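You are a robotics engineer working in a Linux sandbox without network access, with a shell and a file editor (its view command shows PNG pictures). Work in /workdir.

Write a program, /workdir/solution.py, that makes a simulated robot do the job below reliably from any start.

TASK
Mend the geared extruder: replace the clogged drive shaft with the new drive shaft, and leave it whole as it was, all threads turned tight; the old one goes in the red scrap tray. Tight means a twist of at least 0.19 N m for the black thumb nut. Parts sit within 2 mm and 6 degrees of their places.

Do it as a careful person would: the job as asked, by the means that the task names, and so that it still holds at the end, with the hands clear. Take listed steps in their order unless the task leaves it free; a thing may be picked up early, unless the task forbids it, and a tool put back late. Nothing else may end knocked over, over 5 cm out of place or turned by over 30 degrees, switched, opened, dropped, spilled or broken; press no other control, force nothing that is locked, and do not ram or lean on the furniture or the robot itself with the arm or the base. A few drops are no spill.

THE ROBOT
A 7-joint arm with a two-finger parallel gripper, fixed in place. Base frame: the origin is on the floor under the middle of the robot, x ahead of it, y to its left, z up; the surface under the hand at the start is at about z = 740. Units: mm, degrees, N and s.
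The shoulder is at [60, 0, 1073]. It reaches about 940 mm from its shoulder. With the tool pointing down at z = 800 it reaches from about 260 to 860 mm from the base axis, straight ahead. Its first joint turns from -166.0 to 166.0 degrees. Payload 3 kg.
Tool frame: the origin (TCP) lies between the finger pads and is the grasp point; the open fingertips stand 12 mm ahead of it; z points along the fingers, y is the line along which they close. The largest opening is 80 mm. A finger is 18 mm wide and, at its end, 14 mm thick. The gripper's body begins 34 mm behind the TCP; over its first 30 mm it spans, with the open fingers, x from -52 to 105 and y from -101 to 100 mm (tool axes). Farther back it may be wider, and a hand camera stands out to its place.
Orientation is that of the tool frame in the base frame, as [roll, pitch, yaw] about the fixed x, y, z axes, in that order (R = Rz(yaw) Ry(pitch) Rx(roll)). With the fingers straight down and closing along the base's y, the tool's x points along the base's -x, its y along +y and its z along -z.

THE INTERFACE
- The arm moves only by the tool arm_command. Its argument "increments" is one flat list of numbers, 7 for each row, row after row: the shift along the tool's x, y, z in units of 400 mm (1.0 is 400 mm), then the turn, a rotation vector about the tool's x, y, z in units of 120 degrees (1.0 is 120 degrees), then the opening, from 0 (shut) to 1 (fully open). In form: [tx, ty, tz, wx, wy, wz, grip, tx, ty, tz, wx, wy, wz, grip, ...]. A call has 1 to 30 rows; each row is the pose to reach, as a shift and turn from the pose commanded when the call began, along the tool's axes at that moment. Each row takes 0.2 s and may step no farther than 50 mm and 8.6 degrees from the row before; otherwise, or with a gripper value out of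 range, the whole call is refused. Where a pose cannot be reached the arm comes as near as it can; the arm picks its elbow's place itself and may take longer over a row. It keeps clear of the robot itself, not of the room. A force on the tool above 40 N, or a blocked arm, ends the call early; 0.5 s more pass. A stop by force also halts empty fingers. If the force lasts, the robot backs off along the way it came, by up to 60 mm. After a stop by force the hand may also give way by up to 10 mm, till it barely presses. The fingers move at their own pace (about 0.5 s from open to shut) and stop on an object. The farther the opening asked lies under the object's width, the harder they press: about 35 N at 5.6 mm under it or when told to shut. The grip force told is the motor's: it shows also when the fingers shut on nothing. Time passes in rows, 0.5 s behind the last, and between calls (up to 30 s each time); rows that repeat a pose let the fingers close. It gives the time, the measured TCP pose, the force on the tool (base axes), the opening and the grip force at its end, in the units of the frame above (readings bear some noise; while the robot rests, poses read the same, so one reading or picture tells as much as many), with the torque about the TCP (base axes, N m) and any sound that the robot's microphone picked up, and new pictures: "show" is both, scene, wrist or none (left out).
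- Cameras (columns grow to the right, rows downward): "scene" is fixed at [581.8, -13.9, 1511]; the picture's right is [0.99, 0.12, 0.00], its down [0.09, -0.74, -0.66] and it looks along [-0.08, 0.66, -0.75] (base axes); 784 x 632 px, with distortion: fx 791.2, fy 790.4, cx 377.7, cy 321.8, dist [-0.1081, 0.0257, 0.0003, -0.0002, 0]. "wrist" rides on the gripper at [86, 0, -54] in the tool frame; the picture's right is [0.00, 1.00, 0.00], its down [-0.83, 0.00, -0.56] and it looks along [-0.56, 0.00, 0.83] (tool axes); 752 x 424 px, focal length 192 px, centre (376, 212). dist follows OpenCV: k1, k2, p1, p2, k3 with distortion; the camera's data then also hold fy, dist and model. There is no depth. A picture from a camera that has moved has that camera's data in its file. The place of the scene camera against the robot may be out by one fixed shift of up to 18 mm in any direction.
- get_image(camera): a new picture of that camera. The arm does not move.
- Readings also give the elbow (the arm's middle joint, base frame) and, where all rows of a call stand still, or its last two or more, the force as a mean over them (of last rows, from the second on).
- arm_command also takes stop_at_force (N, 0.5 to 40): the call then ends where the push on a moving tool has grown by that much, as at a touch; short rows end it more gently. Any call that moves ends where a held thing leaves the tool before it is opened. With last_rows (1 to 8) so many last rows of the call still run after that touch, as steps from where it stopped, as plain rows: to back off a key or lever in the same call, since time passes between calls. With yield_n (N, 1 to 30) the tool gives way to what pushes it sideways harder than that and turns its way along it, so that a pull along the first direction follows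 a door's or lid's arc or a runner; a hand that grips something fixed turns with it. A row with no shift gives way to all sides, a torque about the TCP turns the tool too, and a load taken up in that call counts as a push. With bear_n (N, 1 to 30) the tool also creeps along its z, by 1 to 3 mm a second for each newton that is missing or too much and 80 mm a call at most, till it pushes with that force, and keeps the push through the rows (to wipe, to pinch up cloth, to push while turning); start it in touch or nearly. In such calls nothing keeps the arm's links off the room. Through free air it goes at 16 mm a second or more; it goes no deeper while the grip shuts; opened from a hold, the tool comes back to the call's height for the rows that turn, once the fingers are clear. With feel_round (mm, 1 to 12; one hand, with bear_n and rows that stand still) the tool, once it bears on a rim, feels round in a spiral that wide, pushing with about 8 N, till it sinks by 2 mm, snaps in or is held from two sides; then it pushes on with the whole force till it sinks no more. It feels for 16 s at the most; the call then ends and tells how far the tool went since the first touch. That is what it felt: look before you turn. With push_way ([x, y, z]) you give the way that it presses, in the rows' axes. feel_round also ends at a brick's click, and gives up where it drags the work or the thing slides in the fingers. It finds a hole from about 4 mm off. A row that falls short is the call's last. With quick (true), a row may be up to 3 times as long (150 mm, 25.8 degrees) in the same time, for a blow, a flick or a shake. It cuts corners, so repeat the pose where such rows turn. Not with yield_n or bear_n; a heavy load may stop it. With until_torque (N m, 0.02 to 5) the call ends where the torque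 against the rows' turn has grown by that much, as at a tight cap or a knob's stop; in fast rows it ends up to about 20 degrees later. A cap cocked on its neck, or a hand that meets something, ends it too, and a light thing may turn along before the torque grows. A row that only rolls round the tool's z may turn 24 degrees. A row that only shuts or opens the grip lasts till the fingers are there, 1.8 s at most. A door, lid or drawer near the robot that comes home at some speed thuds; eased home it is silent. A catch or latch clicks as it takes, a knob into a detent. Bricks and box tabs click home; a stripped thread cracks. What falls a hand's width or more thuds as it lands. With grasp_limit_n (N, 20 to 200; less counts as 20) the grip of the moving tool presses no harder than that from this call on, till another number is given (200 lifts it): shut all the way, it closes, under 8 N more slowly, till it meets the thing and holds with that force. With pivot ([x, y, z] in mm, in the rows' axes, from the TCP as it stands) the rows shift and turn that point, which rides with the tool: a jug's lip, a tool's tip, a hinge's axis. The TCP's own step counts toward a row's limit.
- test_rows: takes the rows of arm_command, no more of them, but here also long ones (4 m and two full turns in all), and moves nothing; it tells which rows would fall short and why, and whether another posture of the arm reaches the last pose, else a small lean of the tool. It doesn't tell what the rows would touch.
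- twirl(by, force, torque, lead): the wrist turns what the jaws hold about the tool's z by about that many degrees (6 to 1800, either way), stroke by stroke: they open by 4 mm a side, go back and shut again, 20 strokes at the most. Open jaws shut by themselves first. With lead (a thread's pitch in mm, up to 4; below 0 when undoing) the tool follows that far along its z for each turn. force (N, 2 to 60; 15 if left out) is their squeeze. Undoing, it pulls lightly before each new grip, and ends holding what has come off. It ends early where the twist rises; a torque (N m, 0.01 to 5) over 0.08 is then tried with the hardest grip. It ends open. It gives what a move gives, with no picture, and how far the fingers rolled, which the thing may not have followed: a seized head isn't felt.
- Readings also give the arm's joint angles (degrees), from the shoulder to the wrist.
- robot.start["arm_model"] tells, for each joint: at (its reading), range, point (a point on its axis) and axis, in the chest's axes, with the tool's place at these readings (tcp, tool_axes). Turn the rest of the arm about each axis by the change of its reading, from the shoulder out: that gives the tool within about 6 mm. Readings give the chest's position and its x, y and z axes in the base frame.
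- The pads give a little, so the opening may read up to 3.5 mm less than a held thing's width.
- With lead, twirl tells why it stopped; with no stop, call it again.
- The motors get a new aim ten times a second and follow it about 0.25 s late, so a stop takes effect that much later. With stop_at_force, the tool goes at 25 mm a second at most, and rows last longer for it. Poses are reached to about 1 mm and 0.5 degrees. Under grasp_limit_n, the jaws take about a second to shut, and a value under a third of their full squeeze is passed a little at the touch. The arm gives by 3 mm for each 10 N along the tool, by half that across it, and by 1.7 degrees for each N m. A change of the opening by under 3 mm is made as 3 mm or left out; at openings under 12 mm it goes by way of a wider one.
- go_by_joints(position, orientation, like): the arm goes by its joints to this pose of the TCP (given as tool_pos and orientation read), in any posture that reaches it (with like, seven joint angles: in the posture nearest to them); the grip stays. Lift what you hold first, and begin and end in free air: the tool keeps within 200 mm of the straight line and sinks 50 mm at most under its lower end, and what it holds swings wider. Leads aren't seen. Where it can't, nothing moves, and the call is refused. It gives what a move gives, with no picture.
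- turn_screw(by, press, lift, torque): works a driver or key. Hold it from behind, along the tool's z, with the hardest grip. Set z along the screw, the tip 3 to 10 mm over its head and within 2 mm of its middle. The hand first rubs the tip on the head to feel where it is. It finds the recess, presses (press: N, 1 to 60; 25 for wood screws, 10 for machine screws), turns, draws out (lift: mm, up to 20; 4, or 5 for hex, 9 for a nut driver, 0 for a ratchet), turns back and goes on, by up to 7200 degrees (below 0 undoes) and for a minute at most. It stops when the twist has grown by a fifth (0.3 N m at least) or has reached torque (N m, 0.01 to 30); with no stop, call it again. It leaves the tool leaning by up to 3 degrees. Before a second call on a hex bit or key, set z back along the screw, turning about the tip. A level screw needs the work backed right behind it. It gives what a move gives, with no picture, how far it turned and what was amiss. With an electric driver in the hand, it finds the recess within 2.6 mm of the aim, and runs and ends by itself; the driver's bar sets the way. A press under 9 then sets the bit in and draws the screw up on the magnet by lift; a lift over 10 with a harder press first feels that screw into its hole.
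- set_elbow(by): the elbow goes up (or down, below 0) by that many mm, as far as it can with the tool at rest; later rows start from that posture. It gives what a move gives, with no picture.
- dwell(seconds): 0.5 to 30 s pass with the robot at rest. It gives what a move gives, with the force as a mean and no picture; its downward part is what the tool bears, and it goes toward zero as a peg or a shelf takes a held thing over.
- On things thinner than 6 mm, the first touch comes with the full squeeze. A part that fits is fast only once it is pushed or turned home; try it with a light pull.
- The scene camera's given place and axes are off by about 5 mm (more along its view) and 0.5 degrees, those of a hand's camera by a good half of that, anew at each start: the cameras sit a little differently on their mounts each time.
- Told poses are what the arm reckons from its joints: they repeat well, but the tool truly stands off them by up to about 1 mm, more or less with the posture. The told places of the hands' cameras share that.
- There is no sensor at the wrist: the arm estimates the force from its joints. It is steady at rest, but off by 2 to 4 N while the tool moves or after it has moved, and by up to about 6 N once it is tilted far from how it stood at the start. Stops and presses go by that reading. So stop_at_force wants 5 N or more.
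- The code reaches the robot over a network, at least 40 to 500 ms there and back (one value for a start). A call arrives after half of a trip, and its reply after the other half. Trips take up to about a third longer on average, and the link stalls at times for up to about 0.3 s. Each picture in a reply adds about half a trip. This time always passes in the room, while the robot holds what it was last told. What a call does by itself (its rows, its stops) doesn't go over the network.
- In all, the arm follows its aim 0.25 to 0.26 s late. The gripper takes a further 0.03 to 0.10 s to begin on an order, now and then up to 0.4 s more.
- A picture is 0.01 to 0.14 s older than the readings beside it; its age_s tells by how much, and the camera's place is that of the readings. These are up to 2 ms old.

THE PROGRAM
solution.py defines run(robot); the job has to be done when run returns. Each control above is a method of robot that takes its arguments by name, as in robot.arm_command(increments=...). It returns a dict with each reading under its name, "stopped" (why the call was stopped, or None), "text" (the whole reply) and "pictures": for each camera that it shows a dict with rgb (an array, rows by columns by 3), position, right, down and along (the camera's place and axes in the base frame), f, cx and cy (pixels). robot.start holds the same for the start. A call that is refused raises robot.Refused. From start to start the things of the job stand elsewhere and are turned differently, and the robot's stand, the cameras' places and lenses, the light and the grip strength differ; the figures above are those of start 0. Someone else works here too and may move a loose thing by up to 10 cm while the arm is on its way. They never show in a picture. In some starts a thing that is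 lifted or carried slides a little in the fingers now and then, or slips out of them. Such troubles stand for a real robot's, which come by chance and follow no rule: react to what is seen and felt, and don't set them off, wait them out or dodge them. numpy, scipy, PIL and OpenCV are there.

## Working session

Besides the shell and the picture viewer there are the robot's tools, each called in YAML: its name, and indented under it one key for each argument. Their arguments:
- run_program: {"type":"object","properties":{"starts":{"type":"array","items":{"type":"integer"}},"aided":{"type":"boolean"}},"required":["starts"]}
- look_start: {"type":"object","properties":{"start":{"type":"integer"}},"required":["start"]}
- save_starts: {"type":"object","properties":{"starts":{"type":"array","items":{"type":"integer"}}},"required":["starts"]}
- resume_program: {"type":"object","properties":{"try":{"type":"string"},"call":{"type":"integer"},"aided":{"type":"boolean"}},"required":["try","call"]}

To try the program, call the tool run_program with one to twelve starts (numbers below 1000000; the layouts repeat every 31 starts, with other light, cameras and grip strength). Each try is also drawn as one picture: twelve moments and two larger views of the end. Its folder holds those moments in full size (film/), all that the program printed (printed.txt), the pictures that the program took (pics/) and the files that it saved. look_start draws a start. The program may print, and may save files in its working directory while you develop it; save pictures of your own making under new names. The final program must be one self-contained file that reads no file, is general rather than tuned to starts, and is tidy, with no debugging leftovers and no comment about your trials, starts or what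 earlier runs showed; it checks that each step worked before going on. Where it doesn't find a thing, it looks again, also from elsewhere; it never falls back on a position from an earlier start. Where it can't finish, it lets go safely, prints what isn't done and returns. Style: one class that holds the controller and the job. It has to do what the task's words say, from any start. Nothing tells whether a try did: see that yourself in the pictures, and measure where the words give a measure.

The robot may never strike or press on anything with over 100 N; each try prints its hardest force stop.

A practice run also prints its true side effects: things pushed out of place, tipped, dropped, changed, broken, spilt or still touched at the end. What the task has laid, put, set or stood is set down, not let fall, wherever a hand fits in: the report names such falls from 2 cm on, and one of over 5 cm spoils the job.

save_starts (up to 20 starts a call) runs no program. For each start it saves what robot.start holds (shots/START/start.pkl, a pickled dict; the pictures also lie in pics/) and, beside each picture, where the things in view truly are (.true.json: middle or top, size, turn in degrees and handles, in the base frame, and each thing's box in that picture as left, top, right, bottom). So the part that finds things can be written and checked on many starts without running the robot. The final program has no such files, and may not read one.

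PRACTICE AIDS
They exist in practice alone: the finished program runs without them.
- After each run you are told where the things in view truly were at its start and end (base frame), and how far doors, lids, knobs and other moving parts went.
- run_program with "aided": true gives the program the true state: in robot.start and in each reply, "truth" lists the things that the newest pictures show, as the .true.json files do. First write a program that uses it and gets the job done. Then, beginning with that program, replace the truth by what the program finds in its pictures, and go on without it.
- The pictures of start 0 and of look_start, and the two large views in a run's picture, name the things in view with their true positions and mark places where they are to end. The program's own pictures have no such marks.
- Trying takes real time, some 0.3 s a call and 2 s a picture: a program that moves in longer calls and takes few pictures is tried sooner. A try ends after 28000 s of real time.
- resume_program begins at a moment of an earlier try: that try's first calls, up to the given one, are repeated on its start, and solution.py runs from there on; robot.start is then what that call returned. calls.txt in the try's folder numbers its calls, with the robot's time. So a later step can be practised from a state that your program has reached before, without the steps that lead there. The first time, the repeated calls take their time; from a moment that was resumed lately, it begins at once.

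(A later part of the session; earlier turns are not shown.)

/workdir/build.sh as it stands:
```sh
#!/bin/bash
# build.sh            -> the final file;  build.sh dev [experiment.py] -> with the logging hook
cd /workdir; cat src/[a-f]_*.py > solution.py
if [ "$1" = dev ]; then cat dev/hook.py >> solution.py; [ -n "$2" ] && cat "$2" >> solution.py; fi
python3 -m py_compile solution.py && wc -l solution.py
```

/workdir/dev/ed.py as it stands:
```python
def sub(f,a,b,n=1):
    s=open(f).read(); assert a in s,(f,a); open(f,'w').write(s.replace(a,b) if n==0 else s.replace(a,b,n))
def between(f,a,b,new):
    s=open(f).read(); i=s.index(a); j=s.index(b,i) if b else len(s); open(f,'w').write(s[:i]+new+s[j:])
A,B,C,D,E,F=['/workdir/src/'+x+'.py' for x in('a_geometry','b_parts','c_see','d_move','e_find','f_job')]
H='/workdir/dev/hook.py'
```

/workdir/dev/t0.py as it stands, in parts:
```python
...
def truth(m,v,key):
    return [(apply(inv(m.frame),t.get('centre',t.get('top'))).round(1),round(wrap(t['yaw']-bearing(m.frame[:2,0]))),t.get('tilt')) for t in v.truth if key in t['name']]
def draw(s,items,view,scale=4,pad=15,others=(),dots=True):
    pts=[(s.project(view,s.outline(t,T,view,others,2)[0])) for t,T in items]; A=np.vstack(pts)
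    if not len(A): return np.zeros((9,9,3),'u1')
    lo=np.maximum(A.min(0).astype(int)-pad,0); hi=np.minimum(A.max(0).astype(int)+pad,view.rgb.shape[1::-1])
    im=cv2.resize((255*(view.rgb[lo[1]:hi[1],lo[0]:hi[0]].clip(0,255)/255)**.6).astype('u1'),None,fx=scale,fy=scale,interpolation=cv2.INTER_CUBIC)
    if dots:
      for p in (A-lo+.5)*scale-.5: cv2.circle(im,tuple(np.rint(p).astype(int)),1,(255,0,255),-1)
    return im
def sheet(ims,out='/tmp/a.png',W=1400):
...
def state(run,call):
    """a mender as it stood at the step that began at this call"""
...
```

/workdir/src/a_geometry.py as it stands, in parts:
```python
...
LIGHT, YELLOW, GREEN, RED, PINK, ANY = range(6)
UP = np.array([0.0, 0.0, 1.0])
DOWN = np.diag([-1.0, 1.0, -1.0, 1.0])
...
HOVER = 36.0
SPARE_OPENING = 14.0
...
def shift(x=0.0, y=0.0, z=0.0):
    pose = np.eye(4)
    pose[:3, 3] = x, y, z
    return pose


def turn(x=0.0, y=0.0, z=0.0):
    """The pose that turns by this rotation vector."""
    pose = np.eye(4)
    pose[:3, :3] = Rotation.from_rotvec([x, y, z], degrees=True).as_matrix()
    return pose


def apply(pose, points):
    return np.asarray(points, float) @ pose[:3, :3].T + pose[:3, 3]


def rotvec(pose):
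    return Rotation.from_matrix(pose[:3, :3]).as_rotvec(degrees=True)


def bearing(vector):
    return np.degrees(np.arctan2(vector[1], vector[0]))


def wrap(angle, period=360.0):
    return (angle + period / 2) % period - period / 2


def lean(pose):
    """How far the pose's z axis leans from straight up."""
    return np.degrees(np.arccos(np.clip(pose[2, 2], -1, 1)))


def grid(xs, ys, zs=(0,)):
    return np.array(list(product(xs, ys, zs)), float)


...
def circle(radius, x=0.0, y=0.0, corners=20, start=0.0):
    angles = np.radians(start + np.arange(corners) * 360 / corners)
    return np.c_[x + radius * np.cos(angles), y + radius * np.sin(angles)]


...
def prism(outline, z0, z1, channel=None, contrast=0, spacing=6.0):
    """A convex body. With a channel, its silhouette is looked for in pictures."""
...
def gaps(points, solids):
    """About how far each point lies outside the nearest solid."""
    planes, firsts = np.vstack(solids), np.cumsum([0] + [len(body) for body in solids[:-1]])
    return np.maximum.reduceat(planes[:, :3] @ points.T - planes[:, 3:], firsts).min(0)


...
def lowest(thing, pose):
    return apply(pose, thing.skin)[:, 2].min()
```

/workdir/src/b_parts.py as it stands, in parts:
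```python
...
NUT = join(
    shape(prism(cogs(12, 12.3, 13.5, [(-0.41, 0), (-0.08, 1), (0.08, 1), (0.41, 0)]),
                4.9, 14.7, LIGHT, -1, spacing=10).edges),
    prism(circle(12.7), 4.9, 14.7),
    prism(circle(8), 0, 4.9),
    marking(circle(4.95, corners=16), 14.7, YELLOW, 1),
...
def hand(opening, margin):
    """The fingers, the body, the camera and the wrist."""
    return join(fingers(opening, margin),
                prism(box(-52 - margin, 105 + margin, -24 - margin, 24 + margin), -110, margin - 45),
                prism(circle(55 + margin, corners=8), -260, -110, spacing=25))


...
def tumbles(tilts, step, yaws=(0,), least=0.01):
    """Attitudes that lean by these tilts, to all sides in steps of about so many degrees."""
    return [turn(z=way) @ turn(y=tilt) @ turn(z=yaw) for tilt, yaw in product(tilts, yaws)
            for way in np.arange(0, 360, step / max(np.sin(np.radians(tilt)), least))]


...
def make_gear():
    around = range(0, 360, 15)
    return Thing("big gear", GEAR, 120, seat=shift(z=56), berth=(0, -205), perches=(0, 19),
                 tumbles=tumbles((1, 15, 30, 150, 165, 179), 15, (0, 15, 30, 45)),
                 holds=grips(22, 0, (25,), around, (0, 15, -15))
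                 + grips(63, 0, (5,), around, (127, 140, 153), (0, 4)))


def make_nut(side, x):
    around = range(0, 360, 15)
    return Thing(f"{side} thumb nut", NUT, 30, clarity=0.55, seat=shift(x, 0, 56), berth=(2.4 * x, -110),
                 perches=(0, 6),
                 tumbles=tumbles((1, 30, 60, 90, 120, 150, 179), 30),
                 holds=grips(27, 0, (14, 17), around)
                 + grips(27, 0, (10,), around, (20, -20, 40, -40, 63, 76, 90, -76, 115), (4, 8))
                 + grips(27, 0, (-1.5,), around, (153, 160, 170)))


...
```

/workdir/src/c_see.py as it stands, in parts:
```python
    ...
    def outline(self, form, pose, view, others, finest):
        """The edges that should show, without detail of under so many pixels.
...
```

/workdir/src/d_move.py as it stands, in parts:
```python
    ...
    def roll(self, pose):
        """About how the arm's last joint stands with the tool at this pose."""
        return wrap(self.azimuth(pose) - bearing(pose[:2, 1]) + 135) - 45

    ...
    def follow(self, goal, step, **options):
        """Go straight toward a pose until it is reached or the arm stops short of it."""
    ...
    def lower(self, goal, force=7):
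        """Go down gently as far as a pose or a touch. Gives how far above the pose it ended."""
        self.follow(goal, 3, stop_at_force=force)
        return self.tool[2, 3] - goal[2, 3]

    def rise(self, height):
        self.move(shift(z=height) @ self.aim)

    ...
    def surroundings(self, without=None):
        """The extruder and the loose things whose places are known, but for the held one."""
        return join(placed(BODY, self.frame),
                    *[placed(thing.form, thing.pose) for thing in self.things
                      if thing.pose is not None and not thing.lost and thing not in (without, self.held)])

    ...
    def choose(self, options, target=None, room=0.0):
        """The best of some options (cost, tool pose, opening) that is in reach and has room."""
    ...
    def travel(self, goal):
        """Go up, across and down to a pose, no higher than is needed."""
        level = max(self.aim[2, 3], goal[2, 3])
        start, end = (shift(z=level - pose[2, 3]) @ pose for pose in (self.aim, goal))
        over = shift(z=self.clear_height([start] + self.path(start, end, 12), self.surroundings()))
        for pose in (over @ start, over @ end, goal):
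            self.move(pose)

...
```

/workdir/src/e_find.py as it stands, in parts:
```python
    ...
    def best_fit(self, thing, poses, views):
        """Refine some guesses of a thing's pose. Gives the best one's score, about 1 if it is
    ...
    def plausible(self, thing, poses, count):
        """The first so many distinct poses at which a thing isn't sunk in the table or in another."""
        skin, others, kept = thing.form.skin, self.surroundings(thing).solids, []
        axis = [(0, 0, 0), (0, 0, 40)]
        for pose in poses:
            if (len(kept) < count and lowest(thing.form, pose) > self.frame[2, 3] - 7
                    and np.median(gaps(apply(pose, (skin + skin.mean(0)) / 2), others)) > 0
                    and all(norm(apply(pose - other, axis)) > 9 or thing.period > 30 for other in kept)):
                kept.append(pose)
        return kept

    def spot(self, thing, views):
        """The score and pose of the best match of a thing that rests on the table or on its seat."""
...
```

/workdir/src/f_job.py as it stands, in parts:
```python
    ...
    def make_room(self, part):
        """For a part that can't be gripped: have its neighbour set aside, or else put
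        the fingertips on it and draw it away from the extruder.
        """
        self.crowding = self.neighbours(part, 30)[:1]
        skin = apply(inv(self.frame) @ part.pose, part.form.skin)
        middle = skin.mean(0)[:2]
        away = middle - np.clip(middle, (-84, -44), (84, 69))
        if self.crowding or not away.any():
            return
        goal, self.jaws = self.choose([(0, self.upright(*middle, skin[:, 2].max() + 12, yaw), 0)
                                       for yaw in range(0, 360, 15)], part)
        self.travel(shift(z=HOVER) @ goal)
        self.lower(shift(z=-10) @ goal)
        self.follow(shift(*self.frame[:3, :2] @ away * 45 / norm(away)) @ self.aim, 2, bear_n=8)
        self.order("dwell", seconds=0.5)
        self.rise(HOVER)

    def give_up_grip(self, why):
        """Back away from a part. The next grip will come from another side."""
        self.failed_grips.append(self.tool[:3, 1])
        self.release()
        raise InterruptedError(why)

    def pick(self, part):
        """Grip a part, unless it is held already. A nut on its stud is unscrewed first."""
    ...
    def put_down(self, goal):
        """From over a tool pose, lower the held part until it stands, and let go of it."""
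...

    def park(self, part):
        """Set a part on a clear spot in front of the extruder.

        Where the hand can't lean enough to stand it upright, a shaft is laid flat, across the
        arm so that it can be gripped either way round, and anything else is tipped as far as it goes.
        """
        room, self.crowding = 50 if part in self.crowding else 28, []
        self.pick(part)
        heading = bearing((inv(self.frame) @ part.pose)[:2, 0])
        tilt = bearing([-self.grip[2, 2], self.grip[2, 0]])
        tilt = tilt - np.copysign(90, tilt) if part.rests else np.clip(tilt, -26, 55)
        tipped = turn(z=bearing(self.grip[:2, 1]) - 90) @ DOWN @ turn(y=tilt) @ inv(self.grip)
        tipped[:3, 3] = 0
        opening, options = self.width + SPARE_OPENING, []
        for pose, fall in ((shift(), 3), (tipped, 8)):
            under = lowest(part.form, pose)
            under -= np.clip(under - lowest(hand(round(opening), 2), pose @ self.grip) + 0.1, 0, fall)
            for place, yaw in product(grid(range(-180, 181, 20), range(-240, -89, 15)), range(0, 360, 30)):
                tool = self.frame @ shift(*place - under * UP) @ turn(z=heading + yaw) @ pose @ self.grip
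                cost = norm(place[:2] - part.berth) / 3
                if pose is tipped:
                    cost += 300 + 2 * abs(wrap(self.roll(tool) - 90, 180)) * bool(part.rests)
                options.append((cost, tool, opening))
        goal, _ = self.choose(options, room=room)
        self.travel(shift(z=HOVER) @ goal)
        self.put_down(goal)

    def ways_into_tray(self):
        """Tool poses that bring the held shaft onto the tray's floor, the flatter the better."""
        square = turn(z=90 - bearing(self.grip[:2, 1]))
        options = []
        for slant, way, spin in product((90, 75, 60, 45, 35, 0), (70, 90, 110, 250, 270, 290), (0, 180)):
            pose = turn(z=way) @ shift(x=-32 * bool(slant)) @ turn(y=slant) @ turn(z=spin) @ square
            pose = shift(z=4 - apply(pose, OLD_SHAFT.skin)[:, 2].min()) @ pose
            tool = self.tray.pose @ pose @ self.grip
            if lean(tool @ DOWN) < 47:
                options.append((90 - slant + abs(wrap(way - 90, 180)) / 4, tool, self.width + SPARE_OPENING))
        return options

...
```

```bash
cd /workdir; dev/lg 049_start35 200 | sed -n '/^1[89][0-9] /,/^243 /p' | cut -c1-210 | tail -32; grep "^21[2-9] " runs/049_start35/log.txt | cut -c1-200
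```

```text
180 t781 SPOT left nut [0.04, 0.02, 0.32, 0.03, 0.04, 0.04, 0.04, 0.13, 0.03, 0.01] [210. 5.4 0. ] yaw 51.7 lean 0.0 err [101.1 53.6 -6.5] true yaw 31 tilt 90
180 t781 SPOT_FALLEN left nut [0.05, 0.0, 0.13, 0.07, 0.15, 0.07, 0.25, 0.05, 0.1, 0.12, 0.31, 0.26] [100.7 -80.3 15.8] yaw 3.0 lean 84.6 err [-9.9 -5.8 9.5] true yaw -119 tilt 0
186 t822 SPOT left nut [0.03, 0.04, 0.16, 0.04, 0.04, 0.05, 0.34, 0.04, 0.02, 0.02] [185.5 78.4 0. ] yaw 45.6 lean 0.0 err [ 76.6 126.6 -6.5] true yaw 31 tilt 90
186 t822 SPOT_FALLEN left nut [0.08, 0.13, 0.16, 0.05, 0.07, 0.04, 0.24, 0.04, 0.22, 0.19, 0.24, 0.26] [99.2 52.9 29.1] yaw 45.1 lean 147.5 err [-13.4 99.4 8.8] true yaw 31 tilt 90
192 t864 SPOT left nut [0.04, 0.01, 0.01, 0.03, 0.04, 0.04, 0.05, 0.03, 0.02, 0.02] [ 97.1 -54. 0. ] yaw 55.8 lean 0.0 err [-11.8 -5.8 -6.5] true yaw 31 tilt 90
192 t864 SPOT_FALLEN left nut [0.09, 0.23, 0.23, 0.1, 0.09, 0.29, 0.2, 0.08, 0.05, 0.21, 0.19, 0.05] [-37. -20.9 37.2] yaw 77.1 lean 57.4 err [-145.2 33.5 27.2] true yaw 31 tilt 90
198 t898 SPOT left nut [0.15, 0.01, 0.04, 0.03, 0.03, 0.02, 0.02, 0.04, 0.02, 0.01] [159.8 94.7 0. ] yaw 57.5 lean 0.0 err [ 50.9 142.8 -6.5] true yaw 31 tilt 90
198 t898 SPOT_FALLEN left nut [0.29, 0.33, 0.29, 0.32, 0.32, 0.35, 0.26, 0.28, 0.27, 0.22, 0.31, 0.34] [112.3 -47.4 23.4] yaw 49.5 lean 150.2 err [ 1.8 -2.5 2.9] true yaw 31 tilt 90
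198 t898 CONFIRM right nut [0.71, 0.71, 0.7, 0.7] [115.3 -69.6 0. ] yaw 31.0 lean 0.0 err [-0.8 -0.2 0.5] true yaw -119 tilt 0
198 t898 STEP park right nut
201 t931 CONFIRM right nut [0.45, 0.44, 0.44, 0.46] [114.7 -69.8 0. ] yaw 30.2 lean 0.0 err [-1.3 -0.4 0.5] true yaw -119 tilt 0
207 t940 GRIP right nut [0.38, 0.36, 0.41, 0.37, 0.18] moved [-0.1 -0. 0.2] [-0. -0.3 -0.6] err [ 0. 0.4 -0.3] true yaw -149 tilt 0
210 t945 follow2>follow [ 160.1 -118.8 13.7] q7 21.6 F [-1.1, -1.6, 0.8] op 26.2 TOUCH 
212 t948 STEP park left nut
217 t959 reach_for>make_room dwell [129.9 -54.2 12.2] q7 -2.1 F [-0.7, -1.6, 0.1] op 0.0 
218 t960 SAY Mishap: no pose of the hand is both in reach and clear.
218 t960 STEP seek left nut
225 t972 SPOT left nut [0.1, 0.04, 0.02, 0.04, 0.02, 0.04, 0.03, 0.03, 0.02, 0.01] [104.5 -26.6 0. ] yaw 68.8 lean 0.0 err [-5.1 -0.4 -6.5] true yaw -79 tilt 90
225 t972 SPOT_FALLEN left nut [0.27, 0.1, 0.26, 0.29, 0.22, 0.25, 0.11, 0.28, 0.21, 0.08, 0.14, 0.25] [113.3 -28.6 22.1] yaw -12.5 lean 131.8 err [-1.9 -2.3 3.1] true yaw -79 tilt 90
231 t1013 SPOT left nut [0.16, 0.04, 0.03, 0.02, 0.05, 0.03, 0.04, 0.02, 0.03, 0.02] [104.5 -28.1 0. ] yaw 51.2 lean 0.0 err [-5.1 -1.8 -6.5] true yaw -79 tilt 90
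231 t1013 SPOT_FALLEN left nut [0.3, 0.07, 0.0, 0.12, 0.13, 0.29, 0.06, 0.04, 0.07, 0.27, 0.13, 0.05] [ 98.7 -34.4 17.5] yaw -130.4 lean 113.0 err [-6. -3.3 0.6] true yaw -79 tilt 90
237 t1054 SPOT left nut [0.04, 0.1, 0.04, 0.2, 0.04, 0.05, 0.24, 0.03, 0.02, 0.02] [109.7 -28.4 0. ] yaw 45.4 lean 0.0 err [ 0.1 -2.1 -6.5] true yaw -79 tilt 90
237 t1054 SPOT_FALLEN left nut [0.25, 0.08, 0.11, 0.05, 0.22, 0.26, 0.05, 0.24, 0.04, 0.25, 0.2, 0.05] [102.3 52.2 30. ] yaw 45.0 lean 138.5 err [-11.7 76.2 10.3] true yaw -79 tilt 90
243 t1096 SPOT left nut [0.2, 0.09, 0.04, 0.03, 0.01, 0.01, 0.04, 0.03, 0.02, 0.02] [108.2 -25.8 0. ] yaw 61.8 lean 0.0 err [-1.4 0.4 -6.5] true yaw -79 tilt 90
212 t948    follow2>follow arm_c [ 160.1 -119.2   49.6] q7 21.2 F [-0.7, -1.7, -0.2] op 41.3  
212 t948 STEP park left thumb nut
213 t949    follow2>follow arm_c [ 160.  -118.9   75.6] q7 20.8 F [-0.9, -2.6, -0.3] op 0.0  
214 t951    follow2>follow arm_c [110.9 -51.3  75.2] q7 -1.1 F [-0.5, -3.5, -2.0] op 0.0  
215 t955    follow2>follow arm_c [110.5 -50.4  29.6] q7 -0.6 F [-0.5, -2.6, 0.0] op 0.0  
216 t958    follow2>follow arm_c [130.6 -54.5  12.5] q7 -2.1 F [-1.2, -2.4, 0.9] op 0.0 stopped in row 13: the force on the tool passed its limit at 
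217 t959    reach_for>make_room dwell [129.9 -54.2  12.2] q7 -2.1 F [-0.7, -1.6, 0.1] op 0.0  
218 t960    follow2>follow arm_c [130.  -53.5  48.3] q7 -2.5 F [-1.0, -1.5, -0.2] op 0.0  
218 t960 SAY Mishap: no pose of the hand is both in reach and clear.
218 t960 STEP seek left thumb nut
219 t961    follow2>follow arm_c [130.1 -54.2 130.3] q7 -3.5 F [0.3, -1.5, -1.7] op 59.8  
```

```bash
cd /workdir/dev; python3 - <<'EOF'
from ed import *
between(F,'''        self.follow(shift(*self.frame[:3, :2] @ away''','''    def give_up_grip''','''        if self.stopped:
            self.follow(shift(z=-3) @ self.aim, 3)
            self.lower(shift(*self.frame[:3, :2] @ away * 45 / norm(away)) @ self.aim, force=20)
        self.rise(HOVER)

''')
between(F,'''    def park(self, part):''','''    def ways_into_tray''','''    def stances(self, part):
        """How the held part can be set down: cost, its pose on the table's origin, and the fall
        that it may be left.

        Where the hand can't lean enough to stand it upright, a shaft is laid flat and anything
        else is tipped as far as it goes.
        """
        tilt = bearing([-self.grip[2, 2], self.grip[2, 0]])
        tilts = np.clip(tilt, -26, (66, 55)) if part.period else [tilt - np.copysign(90, tilt)]
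        square = turn(z=bearing(self.grip[:2, 1]) - 90) @ DOWN
        return [(0, shift(), 3)] + [(300 + 100 * i, square @ turn(y=tilt) @ turn(*rotvec(inv(self.grip))), 8)
                                    for i, tilt in enumerate(tilts)]

    def park(self, part):
        """Set a part on a clear spot in front of the extruder.

        One that isn't upright then lies across the arm, so that it can be gripped either way round.
        """
        room, self.crowding = 50 if part in self.crowding else 28, []
        self.pick(part)
        heading = bearing((inv(self.frame) @ part.pose)[:2, 0])
        opening, options = self.width + SPARE_OPENING, []
        for cost, pose, fall in self.stances(part):
            under = lowest(part.form, pose)
            under -= np.clip(under - lowest(hand(round(opening), 2), pose @ self.grip) + 0.1, 0, fall)
            for place, yaw in product(grid(range(-180, 181, 20), range(-240, -89, 15)), range(0, 360, 30)):
                tool = self.frame @ shift(*place - under * UP) @ turn(z=heading + yaw) @ pose @ self.grip
                along = 2 * abs(wrap(self.roll(tool) - 90, 180)) if cost else 0
                options.append((cost + along + norm(place[:2] - part.berth) / 3, tool, opening))
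        goal, _ = self.choose(options, room=room)
        self.travel(shift(z=HOVER) @ goal)
        self.put_down(goal)
        if part.lost:
            raise InterruptedError(f"the {part.name} couldn't be stood upright yet")

''')
sub(B,"tumbles((1, 15, 30, 150, 165, 179), 15, (0, 15, 30, 45))","tumbles((1, 15, 30, 90, 150, 165, 179), 15, (0, 20, 40))")
sub(B,"around, (127, 140, 153), (0, 4))","around, (63, 76, 127, 140, 153), (0, 4, 8))")
sub(B,'''                 perches=(0, 6),
''','''                 perches=(0, 6), rests=[shift(-9, 0, 13) @ turn(y=90)],
''')
EOF
cat > t30.py <<'EOF'
exec(open('/workdir/dev/t0.py').read())
run='049_start35'
for call,ends in((173,(180,186,192,198)),(218,(225,231,237,243,249,255,261))):
    log=open(f'/workdir/runs/{run}/log.txt').read()
    m,V,part=state(run,call); part=m.nuts[0]; part.lost=True
    ks=sorted(V)
    for e in ends:
        views=[V[k] for k in ks if k<=e][-3:]
        t=time.time(); s,p=m.spot(part,views)
        print(e,round(s,2),None if p is None else (apply(inv(m.frame)@p,[0,0,7.5]).round(1),round(lean(p))),truth(m,views[-1],'black thumb'),round(time.time()-t))
EOF
OMP_NUM_THREADS=1 timeout 550 python3 t30.py
```

```text
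180 0.49 (array([106.7, -74.3,  13.9]), 97) [(array([108.9, -48.2,  14. ]), 31, 90), (array([116. , -69.4,   7. ]), -119, 0)] 16
186 0.41 (array([106.3,  27.9,  12.8]), 79) [(array([108.9, -48.2,  14. ]), 31, 90), (array([116. , -69.4,   7. ]), -119, 0)] 14
192 0.67 (array([-27.4, -40.9,  12.9]), 76) [(array([108.9, -48.2,  14. ]), 31, 90), (array([116. , -69.4,   7. ]), -119, 0)] 15
198 0.6 (array([109.1, -51.8,  14.1]), 96) [(array([108.9, -48.2,  14. ]), 31, 90), (array([116. , -69.4,   7. ]), -119, 0)] 13
225 0.51 (array([109.5, -27.4,  13.5]), 89) [(array([109.6, -26.3,  14. ]), -79, 90), (array([ 160.6, -119.5,    7. ]), -150, 0)] 13
231 0.53 (array([101.8, -30.1,  14.7]), 76) [(array([109.6, -26.3,  14. ]), -79, 90), (array([ 160.6, -119.5,    7. ]), -150, 0)] 14
237 0.46 (array([101.4,  49.7,  14.6]), 77) [(array([109.6, -26.3,  14. ]), -79, 90), (array([ 160.6, -119.5,    7. ]), -150, 0)] 13
243 1.07 (array([107.8, -27.1,  13.8]), 91) [(array([109.6, -26.3,  14. ]), -79, 90), (array([ 160.6, -119.5,    7. ]), -150, 0)] 13
249 0.45 (array([103. , -11. ,  16.4]), 84) [(array([109.6, -26.3,  14. ]), -79, 90), (array([ 160.6, -119.5,    7. ]), -150, 0)] 12
255 0.47 (array([109.3,  71.6,  13.7]), 91) [(array([109.6, -26.3,  14. ]), -79, 90), (array([ 160.6, -119.5,    7. ]), -150, 0)] 11
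261 0.39 (array([106.9, -21.2,  12. ]), 89) [(array([109.6, -26.3,  14. ]), -79, 90), (array([ 160.6, -119.5,    7. ]), -150, 0)] 11
```

```bash
cd /workdir/dev; cat > t31.py <<'EOF'
exec(open('/workdir/dev/t0.py').read())
run='049_start35'; ims=[]
for call,e,c in((173,180,(108.9,-48.2,14)),(218,225,(109.6,-26.3,14)),(218,243,(109.6,-26.3,14))):
    m,V,part=state(run,call); part=m.nuts[0]; part.lost=True
    views=[V[k] for k in sorted(V) if k<=e][-3:]
    poses=[m.frame@shift(*c)@turn(z=y)@turn(y=90)@turn(z=s)@shift(z=-7.5) for y in range(0,360,15) for s in (0,10,20)]
    s,p=m.best_fit(part,poses,views); print(e,s,apply(inv(m.frame)@p,[0,0,7.5]),lean(p),bearing((inv(m.frame)@p)[:2,2]))
    for v in views: ims+= [draw(m,[(NUT,p)],v,5,12,m.surroundings(part).solids,dots=d) for d in (0,1)]
sheet(ims)
EOF
OMP_NUM_THREADS=1 timeout 550 python3 t31.py
```

```text
180 0.5697579342564988 [105.28 -49.51  15.38] 101.67783155530849 -41.8067626600401
225 0.5833240468112396 [109.09 -27.27  13.6 ] 90.80609780586167 -171.0773236911061
243 1.0594008990699713 [108.08 -27.    13.63] 90.64126212830088 -166.5105168376028
```

View /tmp/a.png

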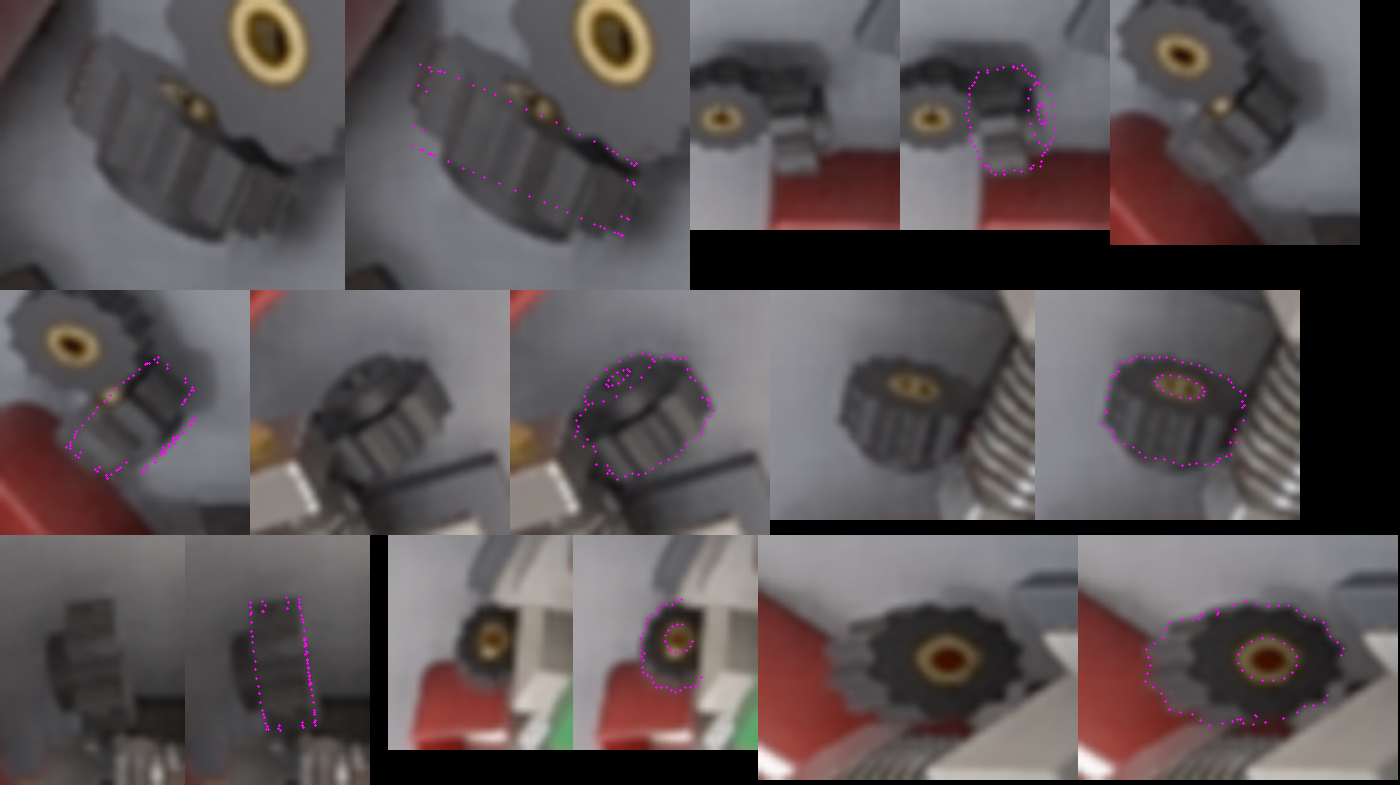

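```bash
cd /workdir/dev; cat t18.py; python3 - <<'EOF'
from ed import *
sub(E,"np.median(gaps(apply(pose, (skin + skin.mean(0)) / 2), others)) > 0","np.quantile(gaps(apply(pose, (skin + skin.mean(0)) / 2), others), 0.2) > 0")
sub(B,"prism(circle(8), 0, 4.9),","prism(circle(8), 0, 4.9, LIGHT, -1),")
EOF
OMP_NUM_THREADS=1 timeout 550 python3 t30.py | cut -c1-60
```

```text
__name__='x'
exec(open('/workdir/dev/t17.py').read())
H = {'big': 12.5, 'lef': 7.5, 'rig': 7.5, 'bea': 5, 'clo': 34.5, 'new': 34.5}
def rep(m,part,r,c):
    if r[1] is None: return '0 none'
    P=apply(r[1],[0,0,H[part.name[:3]]]); e=norm(P-c['truth']['centre'])
    return f"{r[0]:.2f} e{e:5.1f} tilt{lean(r[1]):4.0f}"+(f' at {apply(inv(m.frame),P).round()}' if e>20 else '')
want=sys.argv[1:]
for name,m,part,views,c in cases():
    if not any(w in part.name or w==name for w in want): continue
    views=views[::-1]; t=time.time(); a=m.spot(part,views); t1=time.time(); b=m.spot_fallen(part,views) if a[0]<.8 or name in want else (0,None)
    print(name,part.name[:5],'T',c['truth']['tilt'],'|',rep(m,part,a,c),f'{t1-t:.0f}s |',rep(m,part,b,c),f'{time.time()-t1:.0f}s',flush=True)
180 0.47 (array([101.1, -55. ,   7.9]), 96) [(array([108.9, 
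186 0.39 (array([106.4,  27. ,  12.4]), 80) [(array([108.9, 
192 0.69 (array([-34.1, -41. ,  13.3]), 76) [(array([108.9, 
198 0.58 (array([109. , -51.8,  14.1]), 95) [(array([108.9, 
225 0.63 (array([109. , -27.3,  13.8]), 91) [(array([109.6, 
231 0.74 (array([108.2, -27.5,  14.1]), 91) [(array([109.6, 
237 0.1 (array([105.7,  51.8,  14.3]), 103) [(array([109.6, 
243 1.07 (array([107.8, -27.1,  13.8]), 91) [(array([109.6, 
249 0.6 (array([162.4,  16.6,  10.7]), 85) [(array([109.6, -
255 0.35 (array([-101.8,    0.2,   11.3]), 91) [(array([109.
261 0.33 (array([109.2, -24.6,  14.1]), 93) [(array([109.6, 
```

```bash
cd /workdir/dev; cat > t31.py <<'EOF'
exec(open('/workdir/dev/t0.py').read())
run='049_start35'; ims=[]
for call,e in((173,192),(218,249)):
    m,V,part=state(run,call); part=m.nuts[0]; part.lost=True
    views=[V[k] for k in sorted(V) if k<=e][-3:]
    s,p=m.spot(part,views); print(e,s,apply(inv(m.frame)@p,[0,0,7.5]),lean(p),bearing((inv(m.frame)@p)[:2,2]))
    for v in views: 
        print(np.bincount(m.outline(NUT,p,v,m.surroundings(part).solids,2)[2]))
        ims+= [draw(m,[(NUT,p)],v,4,22,m.surroundings(part).solids,dots=d) for d in (1,)]
sheet(ims)
EOF
OMP_NUM_THREADS=1 timeout 550 python3 t31.py
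```

```text
192 0.6861728134973232 [-34.1  -40.96  13.28] 75.54746474434045 86.37755155283875
[42  0  0  0  0 26]
[49  0  0  0  0 28]
[59  0  0  0  0 28]
249 0.5998388487495263 [162.43  16.64  10.67] 85.46744154425134 -159.89618485538242
[47  0  0  0  0 26]
[36  2]
[37]
```

View /tmp/a.png

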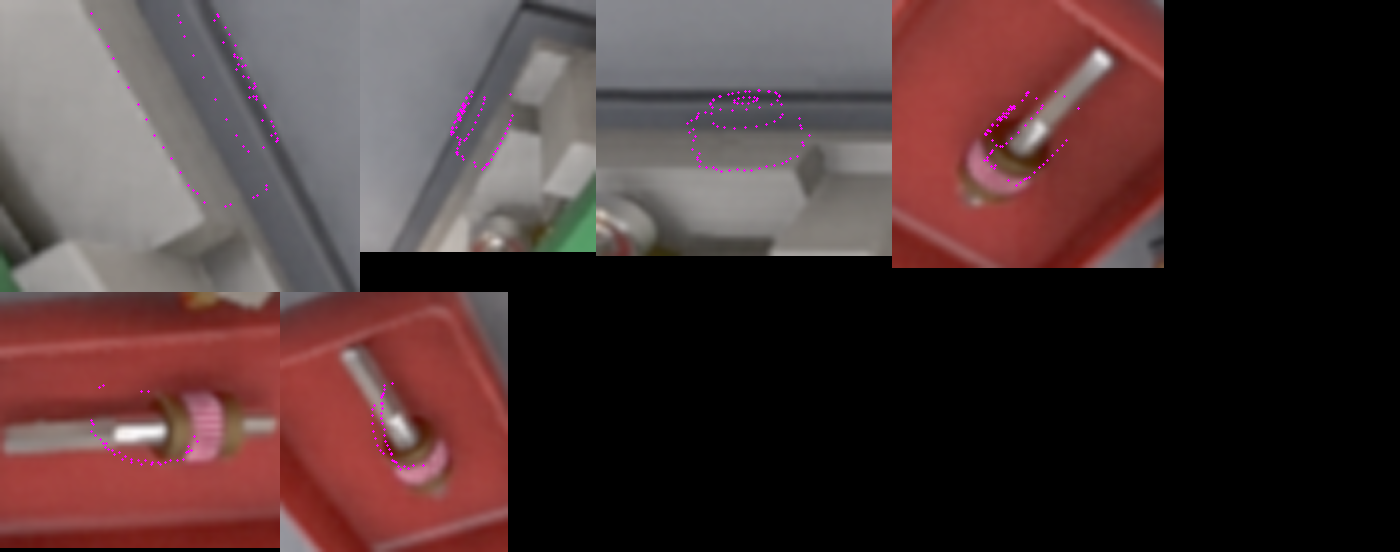

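```bash
cd /workdir/dev; python3 - <<'EOF'
from ed import *
sub(B,", rests=[shift(-9, 0, 13) @ turn(y=90)],",",")
sub(B,'''berth=(2.4 * x, -110),
                 perches=(0, 6),
                 tumbles''','''berth=(2.4 * x, -110),
                 perches=(0, 6), tumbles''')
EOF
sed -i 's/m.spot(part,views)/m.spot_fallen(part,views)/' t30.py
(OMP_NUM_THREADS=1 timeout 550 python3 t30.py | cut -c1-60 > /tmp/o1) & OMP_NUM_THREADS=1 timeout 550 python3 t18.py nut shaft cover > /tmp/o2; wait; cat /tmp/o1 /tmp/o2
```

```text
180 0.64 (array([ 38.3, -15.5,  41.4]), 56) [(array([108.9, 
186 0.55 (array([-76.8, 152.5,  43. ]), 61) [(array([108.9, 
192 0.64 (array([-29.8, -12.1,  37.1]), 50) [(array([108.9, 
198 0.59 (array([111.5, -51. ,  17.6]), 148) [(array([108.9,
225 0.74 (array([109. , -27.3,  13.8]), 90) [(array([109.6, 
231 0.59 (array([ 38. , -15.7,  40.9]), 57) [(array([109.6, 
237 0.47 (array([110. ,  57.4,   8.1]), 123) [(array([109.6,
243 0.63 (array([-32.5, -11.9,  37.2]), 51) [(array([109.6, 
249 0.49 (array([129.4, -20.6,  32.3]), 115) [(array([109.6,
255 0.37 (array([-250.6,  162.6,   79.2]), 48) [(array([109.
261 0.85 (array([109.4, -26.3,  14.8]), 92) [(array([109.6, 
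34:61 left  T 0 | 1.36 e  1.0 tilt   0 2s | 0 none 0s
34:82 right T 0 | 1.37 e  1.4 tilt   0 2s | 0 none 0s
34:100 beari T 0 | 0.93 e  0.6 tilt   0 4s | 0 none 0s
34:117 clogg T 90 | 0.88 e  1.2 tilt  86 11s | 0 none 0s
34:135 new d T 81 | 0.71 e  2.3 tilt  87 11s | 0.86 e  1.7 tilt  86 28s
35:61 left  T 0 | 1.34 e  1.0 tilt   0 3s | 0 none 0s
35:82 right T 180 | 0.16 e  0.7 tilt   0 3s | 0.73 e  0.4 tilt 180 45s
35:100 beari T 19 | 0.36 e  6.4 tilt   0 5s | 0.82 e  1.0 tilt  16 45s
35:117 clogg T 0 | 1.16 e  0.8 tilt   0 14s | 0 none 0s
35:154 new d T 78 | 0.66 e 31.1 tilt 101 at [-42. -97.   9.] 11s | 0.75 e  4.6 tilt  70 44s
36:49 left  T 0 | 1.32 e  1.1 tilt   0 2s | 0 none 0s
36:70 right T 180 | 0.18 e  1.7 tilt   0 2s | 1.06 e  1.6 tilt 179 33s
37:51 left  T 180 | 0.32 e246.7 tilt   0 at [  84. -120.    8.] 2s | 0.99 e  2.2 tilt 179 44s
37:73 right T 0 | 1.29 e  1.1 tilt   0 3s | 0 none 0s
37:90 beari T 0 | 0.95 e  1.6 tilt   0 6s | 0 none 0s
37:122 clogg T 53 | 0.68 e 24.5 tilt 106 at [ 58. -80.  10.] 15s | 0.90 e  1.5 tilt  56 13s
37:139 new d T 78 | 0.44 e142.1 tilt  88 at [-161.   -1.    5.] 11s | 0.94 e  1.0 tilt  74 38s
38:50 left  T 0 | 1.30 e  1.1 tilt   0 2s | 0 none 0s
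38:86 beari T 0 | 0.88 e  1.7 tilt   0 5s | 0 none 0s
38:102 clogg T 0 | 1.22 e  1.0 tilt   0 13s | 0 none 0s
38:139 new d T 87 | 0.88 e  0.2 tilt  88 11s | 0 none 0s
39:66 right T 0 | 1.08 e  1.1 tilt   0 3s | 0 none 0s
39:83 beari T 0 | 0.98 e  0.8 tilt   0 5s | 0 none 0s
39:113 clogg T 0 | 1.17 e  1.0 tilt   0 13s | 0 none 0s
39:149 new d T 67 | 0.38 e196.1 tilt  95 at [237.  17.   8.] 11s | 1.15 e  2.1 tilt  70 29s
40:66 left  T 0 | 1.30 e  0.7 tilt   0 2s | 0 none 0s
40:87 right T 0 | 1.27 e  0.9 tilt   0 2s | 0 none 0s
40:106 beari T 0 | 0.91 e  0.9 tilt   0 4s | 0 none 0s
40:123 clogg T 90 | 0.78 e  1.6 tilt  91 11s | 0.70 e  3.6 tilt  86 9s
40:141 new d T 0 | 1.11 e  1.0 tilt   0 9s | 0 none 0s
41:48 left  T 0 | 1.03 e  1.2 tilt   0 2s | 0 none 0s
41:85 beari T 0 | 0.93 e  1.1 tilt   0 4s | 0 none 0s
```

```bash
cd /workdir/dev; python3 - <<'EOF'
from ed import *
sub(B,"prism(circle(8), 0, 4.9, LIGHT, -1),","prism(circle(8), 0, 4.9),")
EOF
cd ..
./build.sh dev
```

```text
1340 solution.py
```

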